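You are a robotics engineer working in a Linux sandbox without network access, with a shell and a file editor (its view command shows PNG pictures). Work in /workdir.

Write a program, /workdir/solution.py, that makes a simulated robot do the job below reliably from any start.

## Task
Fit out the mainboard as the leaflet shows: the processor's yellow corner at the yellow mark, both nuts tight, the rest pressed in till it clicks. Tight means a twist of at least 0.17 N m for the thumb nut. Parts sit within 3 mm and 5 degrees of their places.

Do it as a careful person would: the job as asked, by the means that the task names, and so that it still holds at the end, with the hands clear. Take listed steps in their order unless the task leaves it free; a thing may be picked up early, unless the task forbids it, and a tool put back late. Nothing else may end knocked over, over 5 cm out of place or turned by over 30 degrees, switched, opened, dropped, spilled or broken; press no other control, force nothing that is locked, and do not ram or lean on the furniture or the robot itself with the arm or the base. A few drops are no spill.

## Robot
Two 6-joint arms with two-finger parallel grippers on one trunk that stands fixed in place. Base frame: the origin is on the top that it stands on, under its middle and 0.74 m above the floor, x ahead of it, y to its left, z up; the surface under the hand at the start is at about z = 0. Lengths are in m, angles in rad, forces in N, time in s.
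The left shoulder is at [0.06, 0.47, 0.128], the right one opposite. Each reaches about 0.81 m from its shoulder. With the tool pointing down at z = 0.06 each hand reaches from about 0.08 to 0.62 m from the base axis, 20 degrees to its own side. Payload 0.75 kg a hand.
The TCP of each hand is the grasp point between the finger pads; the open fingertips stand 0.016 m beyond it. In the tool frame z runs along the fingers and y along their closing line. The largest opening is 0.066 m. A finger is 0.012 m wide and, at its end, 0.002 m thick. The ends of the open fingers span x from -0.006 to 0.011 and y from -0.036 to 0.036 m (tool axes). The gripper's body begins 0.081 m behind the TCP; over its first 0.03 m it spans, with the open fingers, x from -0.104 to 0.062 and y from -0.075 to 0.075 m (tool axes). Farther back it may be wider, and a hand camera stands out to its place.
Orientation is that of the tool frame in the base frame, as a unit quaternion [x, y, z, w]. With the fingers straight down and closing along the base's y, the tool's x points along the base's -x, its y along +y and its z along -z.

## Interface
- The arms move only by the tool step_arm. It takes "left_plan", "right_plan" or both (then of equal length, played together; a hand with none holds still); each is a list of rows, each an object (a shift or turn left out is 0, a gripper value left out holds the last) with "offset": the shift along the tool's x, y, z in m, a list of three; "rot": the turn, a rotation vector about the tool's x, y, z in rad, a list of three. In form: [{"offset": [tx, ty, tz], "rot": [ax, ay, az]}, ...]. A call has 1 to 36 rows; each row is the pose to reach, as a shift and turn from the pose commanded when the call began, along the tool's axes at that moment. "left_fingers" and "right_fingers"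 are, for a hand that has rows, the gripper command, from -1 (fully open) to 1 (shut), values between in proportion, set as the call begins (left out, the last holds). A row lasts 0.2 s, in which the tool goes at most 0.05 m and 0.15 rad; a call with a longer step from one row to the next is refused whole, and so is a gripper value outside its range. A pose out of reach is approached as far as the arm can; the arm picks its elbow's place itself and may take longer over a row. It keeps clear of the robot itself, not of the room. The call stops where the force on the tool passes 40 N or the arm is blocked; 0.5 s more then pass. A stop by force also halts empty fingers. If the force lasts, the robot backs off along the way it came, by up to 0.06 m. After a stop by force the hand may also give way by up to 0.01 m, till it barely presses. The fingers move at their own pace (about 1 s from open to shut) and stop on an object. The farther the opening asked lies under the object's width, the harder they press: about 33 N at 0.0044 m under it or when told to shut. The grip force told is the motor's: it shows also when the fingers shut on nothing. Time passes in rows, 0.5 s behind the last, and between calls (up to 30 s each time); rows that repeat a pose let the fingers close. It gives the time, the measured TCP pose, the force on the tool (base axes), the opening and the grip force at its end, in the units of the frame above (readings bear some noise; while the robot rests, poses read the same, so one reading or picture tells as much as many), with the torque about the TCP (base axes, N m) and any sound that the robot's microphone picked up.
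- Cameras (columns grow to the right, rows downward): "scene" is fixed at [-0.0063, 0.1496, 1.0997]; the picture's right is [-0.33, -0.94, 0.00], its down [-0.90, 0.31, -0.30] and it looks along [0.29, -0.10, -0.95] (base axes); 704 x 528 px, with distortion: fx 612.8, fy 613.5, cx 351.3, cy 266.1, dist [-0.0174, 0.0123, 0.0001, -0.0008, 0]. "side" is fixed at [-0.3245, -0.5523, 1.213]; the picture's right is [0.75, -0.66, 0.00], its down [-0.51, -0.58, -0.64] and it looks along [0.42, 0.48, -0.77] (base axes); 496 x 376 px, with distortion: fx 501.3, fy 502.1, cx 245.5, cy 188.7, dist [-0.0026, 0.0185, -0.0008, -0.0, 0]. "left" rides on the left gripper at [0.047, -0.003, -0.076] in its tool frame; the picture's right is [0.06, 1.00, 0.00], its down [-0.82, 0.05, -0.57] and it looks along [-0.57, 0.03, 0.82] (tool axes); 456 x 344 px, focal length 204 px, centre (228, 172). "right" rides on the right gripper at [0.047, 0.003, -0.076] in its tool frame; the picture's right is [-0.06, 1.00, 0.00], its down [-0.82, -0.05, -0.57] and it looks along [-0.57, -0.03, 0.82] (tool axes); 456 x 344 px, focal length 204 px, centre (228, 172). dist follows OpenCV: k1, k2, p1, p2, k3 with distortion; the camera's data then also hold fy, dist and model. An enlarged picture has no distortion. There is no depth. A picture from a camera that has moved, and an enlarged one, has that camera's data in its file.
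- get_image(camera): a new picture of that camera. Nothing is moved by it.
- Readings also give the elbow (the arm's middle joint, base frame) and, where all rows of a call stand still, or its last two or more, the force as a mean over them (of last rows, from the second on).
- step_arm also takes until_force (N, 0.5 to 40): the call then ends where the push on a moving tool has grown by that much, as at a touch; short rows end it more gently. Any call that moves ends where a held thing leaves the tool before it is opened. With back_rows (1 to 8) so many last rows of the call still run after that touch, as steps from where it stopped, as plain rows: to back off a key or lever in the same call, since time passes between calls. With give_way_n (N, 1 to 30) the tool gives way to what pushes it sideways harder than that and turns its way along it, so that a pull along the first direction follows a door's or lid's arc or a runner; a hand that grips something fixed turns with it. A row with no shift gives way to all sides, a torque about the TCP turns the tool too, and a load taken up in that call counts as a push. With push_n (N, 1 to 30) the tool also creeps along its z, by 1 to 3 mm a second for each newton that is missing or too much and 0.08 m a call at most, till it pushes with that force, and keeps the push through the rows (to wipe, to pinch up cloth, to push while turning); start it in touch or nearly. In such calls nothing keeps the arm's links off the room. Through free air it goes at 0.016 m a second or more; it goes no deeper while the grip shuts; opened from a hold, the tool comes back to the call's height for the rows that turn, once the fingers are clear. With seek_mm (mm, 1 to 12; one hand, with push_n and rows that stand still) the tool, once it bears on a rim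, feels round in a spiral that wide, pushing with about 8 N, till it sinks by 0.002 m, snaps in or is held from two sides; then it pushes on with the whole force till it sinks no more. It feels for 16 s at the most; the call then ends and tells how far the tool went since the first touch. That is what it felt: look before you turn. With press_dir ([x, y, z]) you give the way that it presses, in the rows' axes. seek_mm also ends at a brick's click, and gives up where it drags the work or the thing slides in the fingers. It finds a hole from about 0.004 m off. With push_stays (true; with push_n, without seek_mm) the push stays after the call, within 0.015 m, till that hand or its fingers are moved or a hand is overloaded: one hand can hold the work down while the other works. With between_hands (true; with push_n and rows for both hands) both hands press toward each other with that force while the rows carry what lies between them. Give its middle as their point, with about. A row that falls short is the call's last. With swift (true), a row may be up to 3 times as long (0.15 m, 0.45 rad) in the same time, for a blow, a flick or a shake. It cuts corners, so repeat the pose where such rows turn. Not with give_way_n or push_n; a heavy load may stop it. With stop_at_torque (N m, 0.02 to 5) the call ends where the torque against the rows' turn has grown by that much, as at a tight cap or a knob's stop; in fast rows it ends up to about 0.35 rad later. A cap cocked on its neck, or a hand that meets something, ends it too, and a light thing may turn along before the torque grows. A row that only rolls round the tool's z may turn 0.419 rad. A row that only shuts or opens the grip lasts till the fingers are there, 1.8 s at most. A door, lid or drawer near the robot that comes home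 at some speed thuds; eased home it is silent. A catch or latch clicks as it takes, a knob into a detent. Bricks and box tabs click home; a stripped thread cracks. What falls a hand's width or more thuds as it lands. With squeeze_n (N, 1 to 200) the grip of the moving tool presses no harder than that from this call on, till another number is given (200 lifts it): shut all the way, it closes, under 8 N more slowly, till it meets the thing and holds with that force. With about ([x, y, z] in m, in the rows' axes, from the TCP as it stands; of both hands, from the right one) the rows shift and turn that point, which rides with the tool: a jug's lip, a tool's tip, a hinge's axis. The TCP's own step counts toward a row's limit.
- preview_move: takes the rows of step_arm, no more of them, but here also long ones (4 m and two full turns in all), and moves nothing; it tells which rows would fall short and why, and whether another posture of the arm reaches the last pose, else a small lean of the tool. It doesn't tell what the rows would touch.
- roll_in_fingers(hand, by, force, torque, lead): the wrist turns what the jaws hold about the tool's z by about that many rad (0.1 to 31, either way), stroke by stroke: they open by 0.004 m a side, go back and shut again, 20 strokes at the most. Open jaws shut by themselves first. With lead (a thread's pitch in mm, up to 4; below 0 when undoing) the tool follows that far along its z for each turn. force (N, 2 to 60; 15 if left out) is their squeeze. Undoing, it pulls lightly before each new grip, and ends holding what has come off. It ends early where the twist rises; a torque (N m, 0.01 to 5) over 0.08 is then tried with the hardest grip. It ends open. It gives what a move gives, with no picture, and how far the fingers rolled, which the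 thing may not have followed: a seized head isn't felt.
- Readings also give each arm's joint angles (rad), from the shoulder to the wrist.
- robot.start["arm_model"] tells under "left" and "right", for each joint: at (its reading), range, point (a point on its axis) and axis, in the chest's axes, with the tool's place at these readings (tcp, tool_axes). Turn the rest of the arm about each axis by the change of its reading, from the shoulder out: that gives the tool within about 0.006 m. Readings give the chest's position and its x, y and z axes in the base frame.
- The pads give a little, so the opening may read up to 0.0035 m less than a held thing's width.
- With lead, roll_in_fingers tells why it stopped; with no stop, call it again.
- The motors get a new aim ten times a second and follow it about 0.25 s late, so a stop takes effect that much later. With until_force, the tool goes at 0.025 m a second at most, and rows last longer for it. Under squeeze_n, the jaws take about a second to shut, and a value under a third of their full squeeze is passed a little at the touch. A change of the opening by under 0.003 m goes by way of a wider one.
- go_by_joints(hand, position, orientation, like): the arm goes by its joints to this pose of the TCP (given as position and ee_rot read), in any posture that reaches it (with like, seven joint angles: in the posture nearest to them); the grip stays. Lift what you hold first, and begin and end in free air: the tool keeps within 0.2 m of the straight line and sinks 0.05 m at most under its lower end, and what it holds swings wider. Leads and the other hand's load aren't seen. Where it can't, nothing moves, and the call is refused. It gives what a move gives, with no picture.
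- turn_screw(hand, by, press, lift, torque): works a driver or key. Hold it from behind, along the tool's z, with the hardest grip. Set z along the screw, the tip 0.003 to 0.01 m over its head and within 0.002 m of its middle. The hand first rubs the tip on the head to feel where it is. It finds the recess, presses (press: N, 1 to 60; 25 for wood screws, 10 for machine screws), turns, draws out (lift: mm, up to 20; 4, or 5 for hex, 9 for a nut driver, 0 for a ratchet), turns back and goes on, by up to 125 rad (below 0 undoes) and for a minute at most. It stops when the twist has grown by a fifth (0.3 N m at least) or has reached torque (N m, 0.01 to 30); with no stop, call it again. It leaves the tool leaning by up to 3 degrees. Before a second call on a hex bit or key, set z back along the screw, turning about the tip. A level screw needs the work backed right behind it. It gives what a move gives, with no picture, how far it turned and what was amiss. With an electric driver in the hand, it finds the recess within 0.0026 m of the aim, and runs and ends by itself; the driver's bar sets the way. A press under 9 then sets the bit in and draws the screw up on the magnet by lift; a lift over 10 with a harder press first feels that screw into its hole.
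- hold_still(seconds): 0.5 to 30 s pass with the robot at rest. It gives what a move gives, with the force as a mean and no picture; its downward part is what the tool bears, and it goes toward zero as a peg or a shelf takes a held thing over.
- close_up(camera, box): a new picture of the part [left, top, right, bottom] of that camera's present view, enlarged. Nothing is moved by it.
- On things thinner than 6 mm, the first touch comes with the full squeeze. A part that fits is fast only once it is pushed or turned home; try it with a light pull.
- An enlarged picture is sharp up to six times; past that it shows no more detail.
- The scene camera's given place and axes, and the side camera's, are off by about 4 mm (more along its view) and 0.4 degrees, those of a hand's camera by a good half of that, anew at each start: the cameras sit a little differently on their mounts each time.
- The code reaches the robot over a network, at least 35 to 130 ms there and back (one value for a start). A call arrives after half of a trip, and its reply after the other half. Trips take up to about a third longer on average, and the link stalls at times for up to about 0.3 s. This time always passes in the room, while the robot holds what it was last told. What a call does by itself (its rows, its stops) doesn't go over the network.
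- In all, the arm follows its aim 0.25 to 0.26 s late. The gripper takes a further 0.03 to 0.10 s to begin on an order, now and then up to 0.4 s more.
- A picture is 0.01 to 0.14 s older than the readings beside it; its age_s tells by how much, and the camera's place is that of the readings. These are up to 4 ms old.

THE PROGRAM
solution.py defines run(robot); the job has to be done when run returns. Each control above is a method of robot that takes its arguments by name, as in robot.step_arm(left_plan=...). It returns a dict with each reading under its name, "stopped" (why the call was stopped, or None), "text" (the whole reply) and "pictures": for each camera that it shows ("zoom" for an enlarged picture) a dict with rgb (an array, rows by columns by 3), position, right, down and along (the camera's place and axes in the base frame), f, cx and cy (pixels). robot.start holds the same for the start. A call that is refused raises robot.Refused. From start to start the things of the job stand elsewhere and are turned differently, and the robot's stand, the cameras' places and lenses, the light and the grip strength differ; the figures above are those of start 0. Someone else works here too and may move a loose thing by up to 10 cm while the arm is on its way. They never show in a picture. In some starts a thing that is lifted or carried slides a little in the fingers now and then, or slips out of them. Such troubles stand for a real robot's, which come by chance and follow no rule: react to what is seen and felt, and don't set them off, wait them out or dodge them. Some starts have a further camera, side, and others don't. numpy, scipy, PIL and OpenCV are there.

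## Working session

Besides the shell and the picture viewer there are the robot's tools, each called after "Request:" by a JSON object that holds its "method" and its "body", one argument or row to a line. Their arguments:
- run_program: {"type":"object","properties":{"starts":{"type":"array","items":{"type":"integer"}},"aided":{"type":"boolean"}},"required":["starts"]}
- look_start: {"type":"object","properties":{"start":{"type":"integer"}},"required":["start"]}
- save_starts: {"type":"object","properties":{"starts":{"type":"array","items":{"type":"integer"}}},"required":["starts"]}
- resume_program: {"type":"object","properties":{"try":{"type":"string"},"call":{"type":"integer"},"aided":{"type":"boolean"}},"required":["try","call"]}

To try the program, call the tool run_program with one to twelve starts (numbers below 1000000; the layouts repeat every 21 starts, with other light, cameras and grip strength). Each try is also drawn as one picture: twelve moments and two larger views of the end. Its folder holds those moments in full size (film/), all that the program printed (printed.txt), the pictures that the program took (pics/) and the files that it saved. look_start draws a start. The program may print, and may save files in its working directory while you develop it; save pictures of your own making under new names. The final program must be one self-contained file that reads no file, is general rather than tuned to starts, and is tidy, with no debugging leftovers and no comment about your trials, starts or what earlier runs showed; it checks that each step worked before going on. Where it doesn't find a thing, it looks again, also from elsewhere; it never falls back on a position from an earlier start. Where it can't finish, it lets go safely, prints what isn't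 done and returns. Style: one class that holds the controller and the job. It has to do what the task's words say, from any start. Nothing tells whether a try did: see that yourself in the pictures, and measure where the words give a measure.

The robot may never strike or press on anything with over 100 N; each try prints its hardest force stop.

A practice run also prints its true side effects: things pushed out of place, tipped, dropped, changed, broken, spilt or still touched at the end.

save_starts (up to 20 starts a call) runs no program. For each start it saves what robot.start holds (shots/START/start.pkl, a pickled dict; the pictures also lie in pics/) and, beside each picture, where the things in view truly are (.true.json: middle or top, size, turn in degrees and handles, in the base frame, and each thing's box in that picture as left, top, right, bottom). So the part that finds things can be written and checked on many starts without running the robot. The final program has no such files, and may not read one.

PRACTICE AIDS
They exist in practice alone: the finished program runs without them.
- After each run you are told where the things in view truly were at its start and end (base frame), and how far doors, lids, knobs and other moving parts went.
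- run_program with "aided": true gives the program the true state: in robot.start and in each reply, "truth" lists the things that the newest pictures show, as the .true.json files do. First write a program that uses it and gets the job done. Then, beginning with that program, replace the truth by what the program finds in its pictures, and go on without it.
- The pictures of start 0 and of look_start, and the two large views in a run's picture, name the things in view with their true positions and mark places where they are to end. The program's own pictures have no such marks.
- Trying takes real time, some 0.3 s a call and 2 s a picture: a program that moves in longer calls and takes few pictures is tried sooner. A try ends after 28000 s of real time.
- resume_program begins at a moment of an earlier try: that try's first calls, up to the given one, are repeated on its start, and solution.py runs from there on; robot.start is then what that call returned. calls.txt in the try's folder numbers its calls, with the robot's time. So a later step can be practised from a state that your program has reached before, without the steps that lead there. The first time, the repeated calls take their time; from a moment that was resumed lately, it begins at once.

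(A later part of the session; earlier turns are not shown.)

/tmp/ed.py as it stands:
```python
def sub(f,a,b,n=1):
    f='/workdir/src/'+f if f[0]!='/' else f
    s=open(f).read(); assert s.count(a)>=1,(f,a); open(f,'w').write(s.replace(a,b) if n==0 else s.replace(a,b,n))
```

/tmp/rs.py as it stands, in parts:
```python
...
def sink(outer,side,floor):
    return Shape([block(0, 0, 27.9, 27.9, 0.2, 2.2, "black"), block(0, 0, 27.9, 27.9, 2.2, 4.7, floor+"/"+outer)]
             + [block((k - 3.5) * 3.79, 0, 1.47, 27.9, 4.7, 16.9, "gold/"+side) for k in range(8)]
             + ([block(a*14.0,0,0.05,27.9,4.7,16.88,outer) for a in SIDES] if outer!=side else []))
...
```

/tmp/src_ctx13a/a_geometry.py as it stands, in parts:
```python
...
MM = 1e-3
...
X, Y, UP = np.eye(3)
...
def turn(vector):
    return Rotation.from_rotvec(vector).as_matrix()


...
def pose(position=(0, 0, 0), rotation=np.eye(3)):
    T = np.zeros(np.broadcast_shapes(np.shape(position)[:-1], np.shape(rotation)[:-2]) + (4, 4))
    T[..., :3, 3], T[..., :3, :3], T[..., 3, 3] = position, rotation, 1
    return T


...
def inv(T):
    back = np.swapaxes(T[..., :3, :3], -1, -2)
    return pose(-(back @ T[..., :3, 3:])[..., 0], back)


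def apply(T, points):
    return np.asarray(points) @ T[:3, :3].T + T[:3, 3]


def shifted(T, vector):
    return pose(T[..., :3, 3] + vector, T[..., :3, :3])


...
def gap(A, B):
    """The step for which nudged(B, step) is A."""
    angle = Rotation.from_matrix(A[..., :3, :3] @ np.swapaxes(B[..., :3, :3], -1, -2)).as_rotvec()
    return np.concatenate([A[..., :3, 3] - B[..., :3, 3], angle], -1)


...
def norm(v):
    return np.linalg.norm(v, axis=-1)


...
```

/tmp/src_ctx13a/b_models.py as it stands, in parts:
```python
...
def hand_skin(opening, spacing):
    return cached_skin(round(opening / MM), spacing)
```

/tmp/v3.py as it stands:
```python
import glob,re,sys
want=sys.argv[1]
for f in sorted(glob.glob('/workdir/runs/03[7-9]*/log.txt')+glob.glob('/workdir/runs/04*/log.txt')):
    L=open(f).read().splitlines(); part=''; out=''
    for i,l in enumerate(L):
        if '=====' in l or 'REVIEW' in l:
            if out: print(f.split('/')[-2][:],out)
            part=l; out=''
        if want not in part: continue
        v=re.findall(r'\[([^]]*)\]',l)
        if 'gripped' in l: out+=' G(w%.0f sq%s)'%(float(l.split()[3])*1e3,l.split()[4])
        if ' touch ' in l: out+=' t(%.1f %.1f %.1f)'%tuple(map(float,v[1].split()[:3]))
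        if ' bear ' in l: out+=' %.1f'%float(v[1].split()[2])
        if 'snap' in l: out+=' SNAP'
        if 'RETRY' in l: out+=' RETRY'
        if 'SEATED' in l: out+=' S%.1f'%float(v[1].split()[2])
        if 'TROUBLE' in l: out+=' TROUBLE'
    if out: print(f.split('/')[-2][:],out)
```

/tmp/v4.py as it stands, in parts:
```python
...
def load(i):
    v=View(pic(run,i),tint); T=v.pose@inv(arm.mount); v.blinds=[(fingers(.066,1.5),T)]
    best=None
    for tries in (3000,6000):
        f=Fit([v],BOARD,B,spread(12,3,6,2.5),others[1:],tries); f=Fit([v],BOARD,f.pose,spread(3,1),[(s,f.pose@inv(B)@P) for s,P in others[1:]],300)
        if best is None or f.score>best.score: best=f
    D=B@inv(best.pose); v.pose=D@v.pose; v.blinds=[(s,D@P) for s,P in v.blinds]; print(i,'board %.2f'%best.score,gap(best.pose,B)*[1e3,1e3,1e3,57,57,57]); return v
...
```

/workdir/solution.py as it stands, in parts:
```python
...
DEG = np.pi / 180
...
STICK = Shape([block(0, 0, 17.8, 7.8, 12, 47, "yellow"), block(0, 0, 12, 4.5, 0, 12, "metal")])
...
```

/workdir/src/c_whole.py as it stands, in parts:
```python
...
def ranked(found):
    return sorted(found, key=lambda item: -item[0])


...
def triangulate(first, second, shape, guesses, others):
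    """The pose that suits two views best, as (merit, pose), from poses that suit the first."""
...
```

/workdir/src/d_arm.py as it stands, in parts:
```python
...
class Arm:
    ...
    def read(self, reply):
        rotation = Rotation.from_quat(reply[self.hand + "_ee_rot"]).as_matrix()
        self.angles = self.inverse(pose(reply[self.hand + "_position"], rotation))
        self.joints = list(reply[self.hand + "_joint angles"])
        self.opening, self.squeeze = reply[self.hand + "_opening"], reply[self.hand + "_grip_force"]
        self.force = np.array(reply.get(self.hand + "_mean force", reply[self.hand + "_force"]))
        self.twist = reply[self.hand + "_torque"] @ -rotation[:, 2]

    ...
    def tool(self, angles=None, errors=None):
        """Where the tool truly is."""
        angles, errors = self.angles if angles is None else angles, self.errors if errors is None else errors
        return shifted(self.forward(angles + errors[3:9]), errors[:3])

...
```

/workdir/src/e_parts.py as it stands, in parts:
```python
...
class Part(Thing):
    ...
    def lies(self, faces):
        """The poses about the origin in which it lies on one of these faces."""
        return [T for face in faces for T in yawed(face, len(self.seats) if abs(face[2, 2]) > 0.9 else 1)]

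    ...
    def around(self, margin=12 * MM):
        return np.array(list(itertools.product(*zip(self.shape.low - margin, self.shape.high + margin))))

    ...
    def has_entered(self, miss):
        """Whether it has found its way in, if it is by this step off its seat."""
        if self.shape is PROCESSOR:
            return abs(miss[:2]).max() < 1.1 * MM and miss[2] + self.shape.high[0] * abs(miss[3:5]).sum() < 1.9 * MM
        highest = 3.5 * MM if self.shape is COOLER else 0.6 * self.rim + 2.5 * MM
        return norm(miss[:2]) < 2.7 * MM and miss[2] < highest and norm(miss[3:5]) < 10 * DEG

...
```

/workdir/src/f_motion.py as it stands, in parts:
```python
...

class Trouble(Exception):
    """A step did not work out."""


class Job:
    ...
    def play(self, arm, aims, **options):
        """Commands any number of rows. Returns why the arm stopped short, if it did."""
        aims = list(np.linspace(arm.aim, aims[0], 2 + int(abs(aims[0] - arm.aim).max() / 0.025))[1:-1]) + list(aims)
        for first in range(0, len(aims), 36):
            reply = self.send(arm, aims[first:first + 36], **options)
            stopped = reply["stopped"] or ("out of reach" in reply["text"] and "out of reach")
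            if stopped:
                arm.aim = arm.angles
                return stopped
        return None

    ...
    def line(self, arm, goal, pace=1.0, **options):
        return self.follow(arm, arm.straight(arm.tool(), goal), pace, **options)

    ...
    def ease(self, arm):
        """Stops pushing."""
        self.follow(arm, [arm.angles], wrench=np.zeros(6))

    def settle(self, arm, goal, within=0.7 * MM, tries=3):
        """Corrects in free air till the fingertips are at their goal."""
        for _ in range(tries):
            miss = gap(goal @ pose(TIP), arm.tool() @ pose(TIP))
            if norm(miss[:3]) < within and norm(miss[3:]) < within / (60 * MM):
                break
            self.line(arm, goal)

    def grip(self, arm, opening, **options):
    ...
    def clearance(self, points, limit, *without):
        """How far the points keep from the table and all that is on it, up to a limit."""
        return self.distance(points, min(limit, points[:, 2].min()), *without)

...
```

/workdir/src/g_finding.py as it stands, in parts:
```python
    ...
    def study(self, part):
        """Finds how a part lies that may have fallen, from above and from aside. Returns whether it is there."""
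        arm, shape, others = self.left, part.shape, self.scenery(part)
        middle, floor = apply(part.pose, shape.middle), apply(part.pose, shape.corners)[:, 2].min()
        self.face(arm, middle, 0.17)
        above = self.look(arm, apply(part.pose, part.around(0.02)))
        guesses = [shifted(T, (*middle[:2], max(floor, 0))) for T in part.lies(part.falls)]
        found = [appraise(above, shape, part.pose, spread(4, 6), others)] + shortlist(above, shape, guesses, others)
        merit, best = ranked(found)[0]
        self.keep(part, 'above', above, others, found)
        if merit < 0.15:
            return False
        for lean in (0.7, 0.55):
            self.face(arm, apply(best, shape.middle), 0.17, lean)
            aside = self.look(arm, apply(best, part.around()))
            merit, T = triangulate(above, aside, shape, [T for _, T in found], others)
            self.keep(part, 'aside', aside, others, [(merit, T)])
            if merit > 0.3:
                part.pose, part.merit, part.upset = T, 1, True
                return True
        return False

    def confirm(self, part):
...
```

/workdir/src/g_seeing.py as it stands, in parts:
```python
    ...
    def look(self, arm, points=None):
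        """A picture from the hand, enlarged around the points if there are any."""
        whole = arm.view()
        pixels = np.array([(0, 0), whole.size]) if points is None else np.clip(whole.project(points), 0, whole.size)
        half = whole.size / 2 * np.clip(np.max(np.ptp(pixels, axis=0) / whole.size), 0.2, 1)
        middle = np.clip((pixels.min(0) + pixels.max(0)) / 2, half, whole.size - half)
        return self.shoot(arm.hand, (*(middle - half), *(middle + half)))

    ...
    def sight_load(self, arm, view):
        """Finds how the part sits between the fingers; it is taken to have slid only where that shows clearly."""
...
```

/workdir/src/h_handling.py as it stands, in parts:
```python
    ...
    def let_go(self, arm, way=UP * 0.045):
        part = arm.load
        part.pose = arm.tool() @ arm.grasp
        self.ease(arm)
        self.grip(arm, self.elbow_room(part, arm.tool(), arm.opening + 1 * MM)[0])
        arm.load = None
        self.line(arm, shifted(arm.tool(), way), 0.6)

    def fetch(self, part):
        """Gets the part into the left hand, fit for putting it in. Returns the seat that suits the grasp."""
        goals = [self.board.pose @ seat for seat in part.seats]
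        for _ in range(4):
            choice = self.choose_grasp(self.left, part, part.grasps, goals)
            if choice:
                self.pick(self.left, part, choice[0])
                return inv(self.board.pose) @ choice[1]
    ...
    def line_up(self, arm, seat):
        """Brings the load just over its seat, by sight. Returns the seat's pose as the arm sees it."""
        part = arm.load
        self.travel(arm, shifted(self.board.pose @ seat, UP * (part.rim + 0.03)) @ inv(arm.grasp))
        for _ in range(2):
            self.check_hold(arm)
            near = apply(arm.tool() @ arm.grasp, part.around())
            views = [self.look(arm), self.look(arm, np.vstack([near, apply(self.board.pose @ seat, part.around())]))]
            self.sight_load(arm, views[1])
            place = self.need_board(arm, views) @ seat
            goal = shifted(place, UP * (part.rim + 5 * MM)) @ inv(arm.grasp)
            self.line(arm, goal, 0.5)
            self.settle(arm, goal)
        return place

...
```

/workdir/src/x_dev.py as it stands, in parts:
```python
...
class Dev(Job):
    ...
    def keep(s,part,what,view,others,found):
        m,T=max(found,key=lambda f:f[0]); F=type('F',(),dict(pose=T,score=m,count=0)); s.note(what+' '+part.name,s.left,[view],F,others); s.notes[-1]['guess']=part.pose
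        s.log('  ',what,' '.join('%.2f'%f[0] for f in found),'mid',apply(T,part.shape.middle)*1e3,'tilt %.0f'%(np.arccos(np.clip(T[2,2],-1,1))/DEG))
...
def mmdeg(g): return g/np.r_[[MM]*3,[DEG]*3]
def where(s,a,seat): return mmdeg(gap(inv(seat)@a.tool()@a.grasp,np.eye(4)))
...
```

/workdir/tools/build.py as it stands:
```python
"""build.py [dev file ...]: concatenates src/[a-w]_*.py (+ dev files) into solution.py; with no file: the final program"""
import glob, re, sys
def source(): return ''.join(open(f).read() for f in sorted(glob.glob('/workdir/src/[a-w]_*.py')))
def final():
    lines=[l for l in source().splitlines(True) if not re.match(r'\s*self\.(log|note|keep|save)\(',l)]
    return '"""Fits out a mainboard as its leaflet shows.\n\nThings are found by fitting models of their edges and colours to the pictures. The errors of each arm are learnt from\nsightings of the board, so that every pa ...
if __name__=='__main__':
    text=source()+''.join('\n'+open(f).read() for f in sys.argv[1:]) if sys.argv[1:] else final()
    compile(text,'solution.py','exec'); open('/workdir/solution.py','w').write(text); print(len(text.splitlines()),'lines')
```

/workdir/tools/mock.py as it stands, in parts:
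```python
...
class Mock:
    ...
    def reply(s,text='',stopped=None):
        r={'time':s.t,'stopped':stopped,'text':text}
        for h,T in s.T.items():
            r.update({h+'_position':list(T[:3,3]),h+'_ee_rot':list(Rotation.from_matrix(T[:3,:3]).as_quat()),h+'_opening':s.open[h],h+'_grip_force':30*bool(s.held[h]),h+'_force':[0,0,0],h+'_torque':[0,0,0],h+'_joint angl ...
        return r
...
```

```bash
cd /workdir && cat > /tmp/e4.py <<'EOF'
exec(open('/tmp/ed.py').read())
sub('f_motion.py','''            if norm(miss[:3]) < within and norm(miss[3:]) < within / (60 * MM):
                break
            self.line(arm, goal)
''','''            if norm(miss[:3]) < within and norm(miss[3:]) < within / (60 * MM) or self.line(arm, goal):
                break
''')
sub('h_handling.py','''            goal = shifted(place, UP * (part.rim + 5 * MM)) @ inv(arm.grasp)
            self.line(arm, goal, 0.5)
''','''            hand = apply(place @ inv(arm.grasp), hand_skin(arm.opening, 5))
            if self.clearance(hand, 0) < -(3.5 + 0.7 * self.setbacks) * MM:
                raise Trouble("it has turned so far in the fingers that the hand has no room")
            goal = shifted(place, UP * (part.rim + 5 * MM)) @ inv(arm.grasp)
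            if self.line(arm, goal, 0.5) not in (None, OUT_OF_REACH):
                raise Trouble("the hand was stopped over the board")
''')
sub('f_motion.py','''("out of reach" in reply["text"] and "out of reach")''','''(OUT_OF_REACH in reply["text"] and OUT_OF_REACH)''')
sub('f_motion.py','''class Trouble(Exception):''','''OUT_OF_REACH = "out of reach"


class Trouble(Exception):''')
sub('h_handling.py','''        self.ease(arm)
        sunk = miss[2] < max(0.6 * part.rim, 2.5 * MM, min(first, part.rim + MM) - 1.5 * MM)
        return self.clicks > clicks or (sunk and abs(miss[:2]).max() < 2.5 * MM)
''','''        self.ease(arm)
        if self.clicks > clicks:
            return True
        sunk = miss[2] < max(0.6 * part.rim, 2.5 * MM, min(first, part.rim + MM) - 1.5 * MM)
        if not sunk or abs(miss[:2]).max() > 2.5 * MM:
            return False
        if part.flat:
            return True
        self.sight_load(arm, self.look(arm, apply(arm.tool() @ arm.grasp, part.around())))
        self.log('UNCLICKED', where(self, arm, seat))
        return part.has_entered(gap(inv(seat) @ arm.tool() @ arm.grasp, np.eye(4)))
''')
sub('g_finding.py','''        guesses = [shifted(T, (*middle[:2], max(floor, 0))) for T in part.lies(part.falls)]
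''','''        guesses = [shifted(T, (*middle[:2], max(floor, 0))) for T in part.lies(part.falls)]
        guesses += [part.pose @ pose(rotation=turn(axis * k / 4)) for axis in (X, Y) for k in (-2, -1, 1, 2)]
        enough = 0.3 - 0.03 * min(self.setbacks, 4)
''')
sub('g_finding.py','''        if merit < 0.15:
''','''        if merit < enough / 2:
''')
sub('g_finding.py','''            if merit > 0.3:
''','''            if merit > enough:
''')
sub('g_finding.py','''        """Finds how a part lies that may have fallen, from above and from aside. Returns whether it is there."""
''','''        """Finds how a part lies that may have fallen, from above and from aside. Returns whether it is there.

        With each setback, a fainter likeness will do.
        """
''')
EOF
python3 /tmp/e4.py; grep -h -E "above|aside" runs/040*/log.txt runs/04[12]*/log.txt | grep -v fit | sed 's/^\[[^]]*\]//' | awk '{print $1,$2}' | sort | awk '{a[$1]=a[$1]" "$2} END{for(k in a) print k,a[k]}'
```

```text
aside  0.14 0.15 0.19 0.21 0.23 0.24 0.24 0.29 0.30 0.39 0.39 0.40 0.42 0.42 0.43 0.43 0.45 0.46 0.46 0.47 0.48 0.48 0.48 0.48 0.48 0.49 0.49 0.49 0.51 0.53 0.53 0.53 0.54 0.55 0.57 0.59 0.59 0.59 0.60 0.61 0.61 0.62 0.63 0.63 0.63 0.63 0.66 0.67 0.67 0.67 0.69 0.69 0.71 0.71 0.72 0.72 0.72 0.72 0.73 0.73 0.74 0.75 0.75 0.76 0.77 0.81 0.82 0.83 0.83 0.86 0.86
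above  0.00 0.00 0.00 0.01 0.01 0.02 0.02 0.03 0.03 0.03 0.09 0.10 0.11 0.11 0.11 0.13 0.13 0.18 0.25 0.26 0.26 0.30 0.31 0.36 0.37 0.38 0.38 0.39 0.42 0.44 0.44 0.45 0.46 0.46 0.46 0.46 0.46 0.47 0.48 0.50 0.51 0.51 0.51 0.51 0.51 0.52 0.52 0.54 0.54 0.56 0.56 0.63 0.63 0.65 0.65 0.67 0.68 0.68 0.68 0.69 0.69 0.70 0.71 0.71 0.72 0.74 0.74 0.77 0.81 0.82 0.83 0.85 0.87 0.89
```

```bash
cd /workdir && grep -B6 -A9 -E "aside 0\.(1|2|30)" runs/040*/log.txt runs/04[12]*/log.txt | grep -E "aside|above|=====|TROUB|^--" | grep -v "fit " | sed 's/runs.//; s/.log.txt//' | cut -c1-150 | head -70
```

```text
040_start1-[383 817.3]    above 0.26 0.41 0.41 0.32 0.32 0.31 0.31 0.31 0.30 mid [503.72 188.38  13.31] tilt 91
040_start1:[385 822.9]    aside 0.30 mid [507.11 186.94   4.61] tilt 81
040_start1-[387 829.7] TROUBLE it is not where it was seen
040_start1-[387 829.7] ===== fan real 1493
--
040_start11-[97 201.8]    above 0.03 0.26 0.23 0.22 0.18 0.15 0.15 0.14 0.14 mid [472.7  207.26  12.64] tilt 87
040_start11:[99 211.2]    aside 0.21 mid [483.65 207.13   6.51] tilt 91
040_start11:[101 217.3]    aside 0.19 mid [473.06 206.58   3.62] tilt 87
040_start11-[101 217.3] ===== first memory module real 444
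--
040_start11-[162 345.4]    above 0.26 0.13 0.12 0.12 0.10 0.09 0.07 0.09 0.07 mid [462.3   44.55  10.07] tilt 88
040_start11:[164 350.2]    aside 0.24 mid [469.04  37.48  13.39] tilt 82
040_start11:[166 357.6]    aside 0.24 mid [463.36  46.49  24.57] tilt 89
040_start11-[166 357.6] ===== beeper real 728
--
040_start3-[313 711.3]    above 0.13 0.35 0.36 0.38 0.27 0.26 0.35 0.26 0.25 mid [141.89 297.58  23.43] tilt 87
040_start3:[315 721.9]    aside 0.23 mid [140.65 294.12   5.89] tilt 87
040_start3-[317 728.8]    aside 0.40 mid [139.87 295.45   5.32] tilt 2
040_start3-[317 728.8] ===== second nut real 1253
--
040_start5-[120 224.6]    above 0.02 0.20 0.22 0.19 0.19 0.19 0.17 0.19 0.20 mid [515.02 495.61  14.26] tilt 92
040_start5:[122 234.4]    aside 0.15 mid [513.24 495.23   8.51] tilt 85
040_start5:[124 240.9]    aside 0.14 mid [514.08 506.14   3.62] tilt 92
040_start5-[124 240.9] ===== first memory module real 488
040_start5-[126 249.7] ===== boot stick real 501
--
040_start5-[193 387.1]    above 0.25 0.28 0.26 0.27 0.25 0.27 0.25 0.25 0.29 mid [402.81 236.25  36.04] tilt 78
040_start5:[195 393.5]    aside 0.29 mid [404.36 237.03  31.84] tilt 110
040_start5-[197 402.4] TROUBLE it is not where it was seen
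040_start5-[197 402.4] ===== second memory module real 818
```

```bash
cd /workdir && cat > /tmp/e5.py <<'EOF'
exec(open('/tmp/ed.py').read())
sub('g_finding.py','''        enough = 0.3 - 0.03 * min(self.setbacks, 4)
''','''        enough, checks = 0.2 if part.merit == 1 else 0.3, []
''')
sub('g_finding.py','''        With each setback, a fainter likeness will do.
''','''        At the place where it is known to have been left, a fainter likeness will do.
''')
sub('g_finding.py','''            merit, T = triangulate(above, aside, shape, [T for _, T in found], others)
            self.keep(part, 'aside', aside, others, [(merit, T)])
            if merit > enough:
                part.pose, part.merit, part.upset = T, 1, True
                return True
        return False
''','''            checks.append(triangulate(above, aside, shape, [T for _, T in found], others))
            self.keep(part, 'aside', aside, others, checks[-1:])
            if checks[-1][0] > 0.3:
                break
        merit, best = ranked(checks)[0]
        if merit > enough:
            part.pose, part.merit, part.upset = best, 1, True
        return merit > enough
''')
EOF
python3 /tmp/e5.py; sed -n '/def study/,/def confirm/p' src/g_finding.py; python3 tools/build.py src/x_dev.py; (bash /tmp/sum.sh 18 3 > /tmp/m4.txt 2>&1 &) ; bash /tmp/sum.sh 5 12 | cut -c1-700; sleep 8; cat /tmp/m4.txt
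```

```text
    def study(self, part):
        """Finds how a part lies that may have fallen, from above and from aside. Returns whether it is there.

        At the place where it is known to have been left, a fainter likeness will do.
        """
        arm, shape, others = self.left, part.shape, self.scenery(part)
        middle, floor = apply(part.pose, shape.middle), apply(part.pose, shape.corners)[:, 2].min()
        self.face(arm, middle, 0.17)
        above = self.look(arm, apply(part.pose, part.around(0.02)))
        guesses = [shifted(T, (*middle[:2], max(floor, 0))) for T in part.lies(part.falls)]
        guesses += [part.pose @ pose(rotation=turn(axis * k / 4)) for axis in (X, Y) for k in (-2, -1, 1, 2)]
        enough, checks = 0.2 if part.merit == 1 else 0.3, []
        found = [appraise(above, shape, part.pose, spread(4, 6), others)] + shortlist(above, shape, guesses, others)
        merit, best = ranked(found)[0]
        self.keep(part, 'above', above, others, found)
        if merit < enough / 2:
            return False
        for lean in (0.7, 0.55):
            self.face(arm, apply(best, shape.middle), 0.17, lean)
            aside = self.look(arm, apply(best, part.around()))
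            checks.append(triangulate(above, aside, shape, [T for _, T in found], others))
            self.keep(part, 'aside', aside, others, checks[-1:])
            if checks[-1][0] > 0.3:
                break
        merit, best = ranked(checks)[0]
        if merit > enough:
            part.pose, part.merit, part.upset = best, 1, True
        return merit > enough

    def confirm(self, part):
2112 lines
The processor is in.;The cooler is in.;The first nut is in.;The second nut is in.;The beeper is in.;The fan is in.;The first memory module is in.;The second memory module is in.;The network card is in.;The sound card is in.;The heat sink is in.;The boot stick is in.;The mainboard is fitted out.;mock 5 sim 628 s, cpu 19 s;

The processor is in.;The cooler is in.;The first nut is in.;The second nut is in.;The beeper is in.;The fan is in.;The first memory module is in.;The second memory module is in.;The sound card is in.;The network card is in.;The heat sink is in.;Setback with the boot stick: it does not go in.;The boot stick is in.;The boot stick is in.;The mainboard is fitted out.;mock 12 sim 737 s, cpu 24 s;

      1  TROUBLE it does not go in
The processor is in.;The cooler is in.;The first nut is in.;The second nut is in.;The beeper is in.;The fan is in.;The first memory module is in.;The second memory module is in.;The sound card is in.;The network card is in.;The heat sink is in.;The boot stick is in.;The mainboard is fitted out.;mock 18 sim 608 s, cpu 22 s;

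The processor is in.;The cooler is in.;The first nut is in.;The second nut is in.;The beeper is in.;The fan is in.;The first memory module is in.;The second memory module is in.;The sound card is in.;The network card is in.;The heat sink is in.;The boot stick is in.;The mainboard is fitted out.;mock 3 sim 643 s, cpu 23 s;
```

```bash
cd /workdir && cat > /tmp/e6.py <<'EOF'
exec(open('/tmp/ed.py').read())
sub('h_handling.py','''        if part.flat:
            return True
        self.sight_load(arm, self.look(arm, apply(arm.tool() @ arm.grasp, part.around())))
        self.log('UNCLICKED', where(self, arm, seat))
        return part.has_entered(gap(inv(seat) @ arm.tool() @ arm.grasp, np.eye(4)))
''','''        return part.shape is not STICK or self.stands_straight(arm, seat)

    def stands_straight(self, arm, seat):
        """Whether the load is seen upright over its seat; one that swivels in the fingers also lets the hand sink."""
        self.sight_load(arm, self.look(arm, apply(arm.tool() @ arm.grasp, arm.load.around())))
        miss = gap(inv(seat) @ arm.tool() @ arm.grasp, np.eye(4))
        self.log('UNCLICKED', mmdeg(miss))
        return norm(miss[:2]) < 4.5 * MM and norm(miss[3:5]) < 10 * DEG
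''')
EOF
python3 /tmp/e6.py; sed -n '/def press_in/,/def press_home/p' src/h_handling.py; python3 tools/build.py; python3 /tmp/lint.py; awk 'length>120' solution.py; python3 /tmp/v3.py "sink" | cut -c1-200; python3 /tmp/v3.py "= fan" | cut -c1-200;  python3 /tmp/v3.py "= beeper" | cut -c1-200
```

```text
    def press_in(self, arm, seat):
        """Presses the load in from where it has touched down, till it clicks. Returns whether it has entered."""
        part, clicks = arm.load, self.clicks
        size = (part.shape.high - part.shape.low)[:2]
        sway = seat[:3, :2].T * np.maximum(size / size.max(), 0.4)[:, None] * np.clip(size.max() / 0.025, 1.5, 4)
        arm.jolted, first = True, self.offset(arm, seat)[2]
        for force in np.arange(5, min(part.force, max(0.85 * arm.squeeze, 18)), 6):
            here = arm.tool() @ arm.grasp
            stopped = self.push(arm, pose(here[:3, 3] - UP * MM, seat[:3, :3]) @ inv(arm.grasp), force,
                                sway * min(1, force / 10))
            miss = self.offset(arm, seat)
            self.log('  bear', force, where(self, arm, seat), arm.force)
            if self.clicks > clicks or stopped or miss[2] < -2 * MM or abs(miss[:2]).max() > 3 * MM:
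                break
        self.ease(arm)
        if self.clicks > clicks:
            return True
        sunk = miss[2] < max(0.6 * part.rim, 2.5 * MM, min(first, part.rim + MM) - 1.5 * MM)
        if not sunk or abs(miss[:2]).max() > 2.5 * MM:
            return False
        return part.shape is not STICK or self.stands_straight(arm, seat)

    def stands_straight(self, arm, seat):
        """Whether the load is seen upright over its seat; one that swivels in the fingers also lets the hand sink."""
        self.sight_load(arm, self.look(arm, apply(arm.tool() @ arm.grasp, arm.load.around())))
        miss = gap(inv(seat) @ arm.tool() @ arm.grasp, np.eye(4))
        self.log('UNCLICKED', mmdeg(miss))
        return norm(miss[:2]) < 4.5 * MM and norm(miss[3:5]) < 10 * DEG

    def press_home(self, arm, part, height):
2041 lines
unused globals {'_', 'run'}
unused attrs set()
unknown self attrs {'DOUBT', 'LEVEL', 'STIFFNESS', 'NOISE', 'SAG', 'CELL', 'SWELL', 'PLAY', 'BLEED'}
colours unused []
037_start0  G(w27 sq33.2) t(0.4 -0.1 1.5) SNAP -0.6 S0.3
037_start2  G(w27 sq32.9) TROUBLE
037_start2  G(w27 sq32.6) t(-0.8 -0.3 2.1) 1.7 1.6 1.0 S1.7 SNAP S0.6
037_start27  G(w27 sq26.3) TROUBLE
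037_start27  G(w27 sq26.0) TROUBLE
037_start27  G(w27 sq26.2) TROUBLE
037_start27  G(w27 sq25.5) TROUBLE
037_start27  G(w27 sq26.1) TROUBLE
037_start27  G(w27 sq26.2) TROUBLE
037_start4  G(w27 sq33.1) TROUBLE
037_start4  G(w27 sq33.6) TROUBLE
037_start4  G(w27 sq33.7) TROUBLE
037_start4  G(w27 sq32.9) TROUBLE
037_start4  G(w27 sq32.5) TROUBLE
037_start4  G(w27 sq32.8) TROUBLE
038_start0  G(w27 sq32.7) t(-3.8 -1.4 3.4) t(-2.2 -0.4 5.4) RETRY t(-3.0 -0.3 2.1) t(-2.9 0.1 3.7) t(-2.6 -0.7 4.1) t(-2.3 -1.1 5.3) RETRY t(-4.0 -1.2 3.1) t(-3.0 -1.2 5.1) RETRY t(-2.2 -0.4 3.2) t(-2
038_start10  G(w27 sq24.6) t(0.5 0.0 0.9) SNAP 0.2 S0.6
038_start8  G(w27 sq25.7) SNAP t(0.4 -0.1 0.4) S0.6
038_start9  G(w27 sq32.6) SNAP t(-0.3 0.1 0.2) S0.7
039_start15  G(w27 sq33.0) t(-0.1 -0.1 1.2) SNAP -0.0 S0.7
039_start16  G(w27 sq33.0) t(-0.9 0.2 1.7) SNAP t(-0.2 0.3 0.1) S0.5 TROUBLE
039_start16  S0.8 S0.7 S0.7
039_start19  G(w27 sq28.5) t(-0.2 0.4 1.2) SNAP 0.2 S0.1
039_start7  G(w27 sq20.6) t(0.1 -0.6 1.1) SNAP 0.1 S0.2
040_start1  G(w27 sq31.5) TROUBLE
040_start11  G(w27 sq33.0) TROUBLE
040_start3  G(w27 sq33.2) TROUBLE
040_start5  G(w27 sq33.2) TROUBLE
041_start43  G(w27 sq27.2) t(0.7 0.9 0.9) SNAP -0.5 S0.4
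041_start45  TROUBLE
041_start45  TROUBLE
041_start45  G(w27 sq32.5) t(-0.3 -0.3 1.3) SNAP 0.4 S0.7
041_start47  G(w27 sq31.7) t(-0.6 -0.1 2.2) 2.1 SNAP 0.5 S0.6
041_start53  G(w27 sq27.8) TROUBLE
041_start53  G(w27 sq28.0) t(-0.3 0.1 1.4) SNAP 0.3 S0.6
042_start54  G(w27 sq25.6) t(0.2 0.0 1.9) SNAP 0.4 S0.7
042_start55  G(w27 sq33.2) t(0.1 0.8 1.2) SNAP -0.0 S0.4
042_start56  G(w27 sq32.9) t(0.6 0.1 1.8) SNAP -0.1 S0.7
042_start59  G(w27 sq26.9) SNAP t(-0.2 -0.0 0.2) S0.5
037_start0  S0.2 G(w49 sq33.2) t(-0.4 -1.4 6.3) t(-0.7 0.2 4.3) 0.5 SNAP -0.6 S-0.3
037_start2  S1.5 G(w49 sq32.7) t(0.7 -0.8 4.8) SNAP -0.6 S-0.2
037_start27  S0.9 G(w49 sq26.3) t(1.4 0.1 6.9) t(-0.0 -0.5 5.5) 1.2 SNAP 0.4 S-0.3
037_start4  S0.5 G(w49 sq32.5) t(0.0 -0.9 5.9) 2.9 SNAP -0.6 S-0.4
038_start0  S1.4 G(w49 sq32.8) t(-0.8 -0.7 3.6) SNAP -0.4 S-0.3
038_start10  S1.5 G(w49 sq24.7) t(-0.4 0.3 4.5) 0.4 SNAP -0.4 S-0.2
038_start8  S0.3 G(w49 sq26.3) t(-0.6 -1.4 5.3) t(-0.3 -0.9 5.7) t(0.3 0.3 6.0) 3.1 SNAP -0.6 S-0.4
038_start9  S1.1 G(w49 sq33.2) t(-0.1 0.3 3.0) SNAP -0.2 S-0.1
039_start15  S0.2 G(w49 sq32.7) TROUBLE
039_start15  S1.1 G(w49 sq32.7) t(0.2 -0.7 5.0) 1.6 SNAP -0.2 S-0.2
039_start16  S0.2 G(w49 sq33.2) TROUBLE
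039_start16  S0.5 G(w49 sq33.3) t(0.6 0.1 4.0) 1.4 SNAP 0.6 S-0.3
039_start19  S0.4 G(w49 sq27.9) t(-0.8 0.5 6.2) 4.7 SNAP -0.9 S-0.5
039_start7  S-3.3 G(w49 sq21.1) t(0.1 0.4 5.8) SNAP -0.0 S-0.1
040_start1  G(w49 sq31.0) TROUBLE
040_start11  G(w49 sq33.3) TROUBLE
040_start3  G(w49 sq32.7) TROUBLE
040_start5  G(w49 sq32.3) TROUBLE
041_start43  S1.4 G(w49 sq27.6) t(-0.7 -0.3 3.1) 0.5 SNAP -0.4 S-0.3
041_start45  S-0.3 G(w49 sq32.6) t(0.3 -0.5 5.0) 0.8 SNAP -0.5 S-0.4
041_start47  S0.8 G(w49 sq32.0) t(-0.3 -0.2 5.3) 2.5 SNAP 0.4 S0.5
041_start53  S1.3 G(w49 sq28.2) t(0.6 -0.7 4.8) 0.8 SNAP -0.6 S-0.1
042_start54  S-0.2 TROUBLE
042_start54  S1.0 G(w49 sq25.7) t(-0.6 -0.3 3.7) SNAP -0.3 S-0.7
042_start55  S0.7 G(w49 sq33.4) t(-0.8 -0.2 4.8) 1.5 SNAP -0.3 S-0.1
042_start56  S1.7 G(w49 sq32.5) t(0.2 -0.3 3.3) SNAP -0.5 S-0.2
042_start59  S-0.5 G(w49 sq26.9) t(-0.1 0.2 3.1) 0.9 SNAP -0.3 S-0.3
037_start0  G(w13 sq33.1) t(1.4 -0.6 4.5) t(2.0 -0.8 4.7) t(0.1 -0.0 3.2) 0.7 SNAP -0.4 S-1.4
037_start2  G(w13 sq32.7) t(0.5 0.4 2.7) SNAP 0.1 S-1.2
037_start27  G(w13 sq26.0) t(1.2 -0.7 5.8) t(-0.2 -0.1 2.5) SNAP 1.0 S-1.4
037_start4  G(w13 sq32.8) t(0.1 -0.5 2.6) SNAP -0.7 S-2.1
038_start0  G(w12 sq33.0) t(2.2 -1.3 5.1) t(0.3 0.3 2.5) SNAP 0.3 S-1.2
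038_start10  G(w13 sq25.0) t(0.3 -0.2 2.4) SNAP -0.2 S-1.5
038_start8  G(w13 sq26.3) t(0.2 -0.5 3.0) SNAP 0.2 S-1.5
038_start9  G(w13 sq33.2) t(0.1 0.1 3.2) 1.0 SNAP -0.1 S-1.9
039_start15  G(w13 sq33.3) t(0.9 -1.7 5.7) t(0.4 -0.1 2.8) SNAP 0.9 S-0.8
039_start16  G(w13 sq32.9) TROUBLE
039_start16  TROUBLE
039_start16  TROUBLE
039_start16  G(w13 sq32.9) TROUBLE
039_start16  G(w13 sq33.0) TROUBLE
039_start16  G(w13 sq33.2) TROUBLE
039_start16  G(w13 sq33.0) TROUBLE
039_start16  G(w13 sq33.0) TROUBLE
039_start16  G(w13 sq33.2) TROUBLE
039_start16  G(w13 sq32.9) TROUBLE
039_start16  G(w13 sq32.9) TROUBLE
039_start16  G(w13 sq33.1) TROUBLE
039_start16  G(w13 sq32.7) TROUBLE
039_start16  G(w13 sq33.2) TROUBLE
039_start16  G(w12 sq33.5) TROUBLE
039_start19  G(w13 sq28.0) t(-0.1 0.1 3.8) 0.9 SNAP -0.1 S-1.8
039_start7  G(w13 sq21.3) TROUBLE
039_start7  G(w13 sq21.8) t(0.2 0.5 2.0) SNAP -0.1 S-2.5
040_start1  G(w13 sq31.0) TROUBLE G(w12 sq31.4) G(w13 sq31.0) G(w13 sq31.1)
040_start11  G(w12 sq32.9) TROUBLE
040_start3  G(w13 sq33.4) TROUBLE G(w13 sq32.8) G(w13 sq33.2) G(w13 sq32.6)
040_start5  G(w13 sq33.0) TROUBLE
041_start43  G(w12 sq26.9) t(-0.2 0.3 1.3) SNAP 0.1 S-1.6
041_start45  G(w13 sq33.1) t(0.1 -1.7 5.7) t(-0.3 -0.1 3.0) SNAP 0.7 S-2.0
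041_start47  G(w13 sq31.6) t(1.4 0.8 4.6) t(-0.1 0.3 4.2) 0.3 SNAP -0.8 S-2.0
041_start53  G(w13 sq27.9) t(0.4 -0.3 2.5) SNAP 0.5 S-1.5
042_start54  G(w13 sq26.1) t(-0.1 -0.0 3.6) SNAP 0.3 S-1.2
042_start55  G(w12 sq32.7) t(-0.3 -0.3 2.1) SNAP -0.1 S-2.2
042_start56  G(w13 sq33.1) t(0.6 -0.6 2.7) SNAP -0.4 S-1.4
042_start59  G(w13 sq27.0) t(3.0 -0.2 6.3) t(-0.5 0.2 2.4) 1.6 1.1 0.7 SNAP S-1.9
```

```bash
cd /workdir && python3 tools/build.py && cp solution.py /tmp/final_v2.py && cp -r src /tmp/src_ctx13b
```

```text
2041 lines
```

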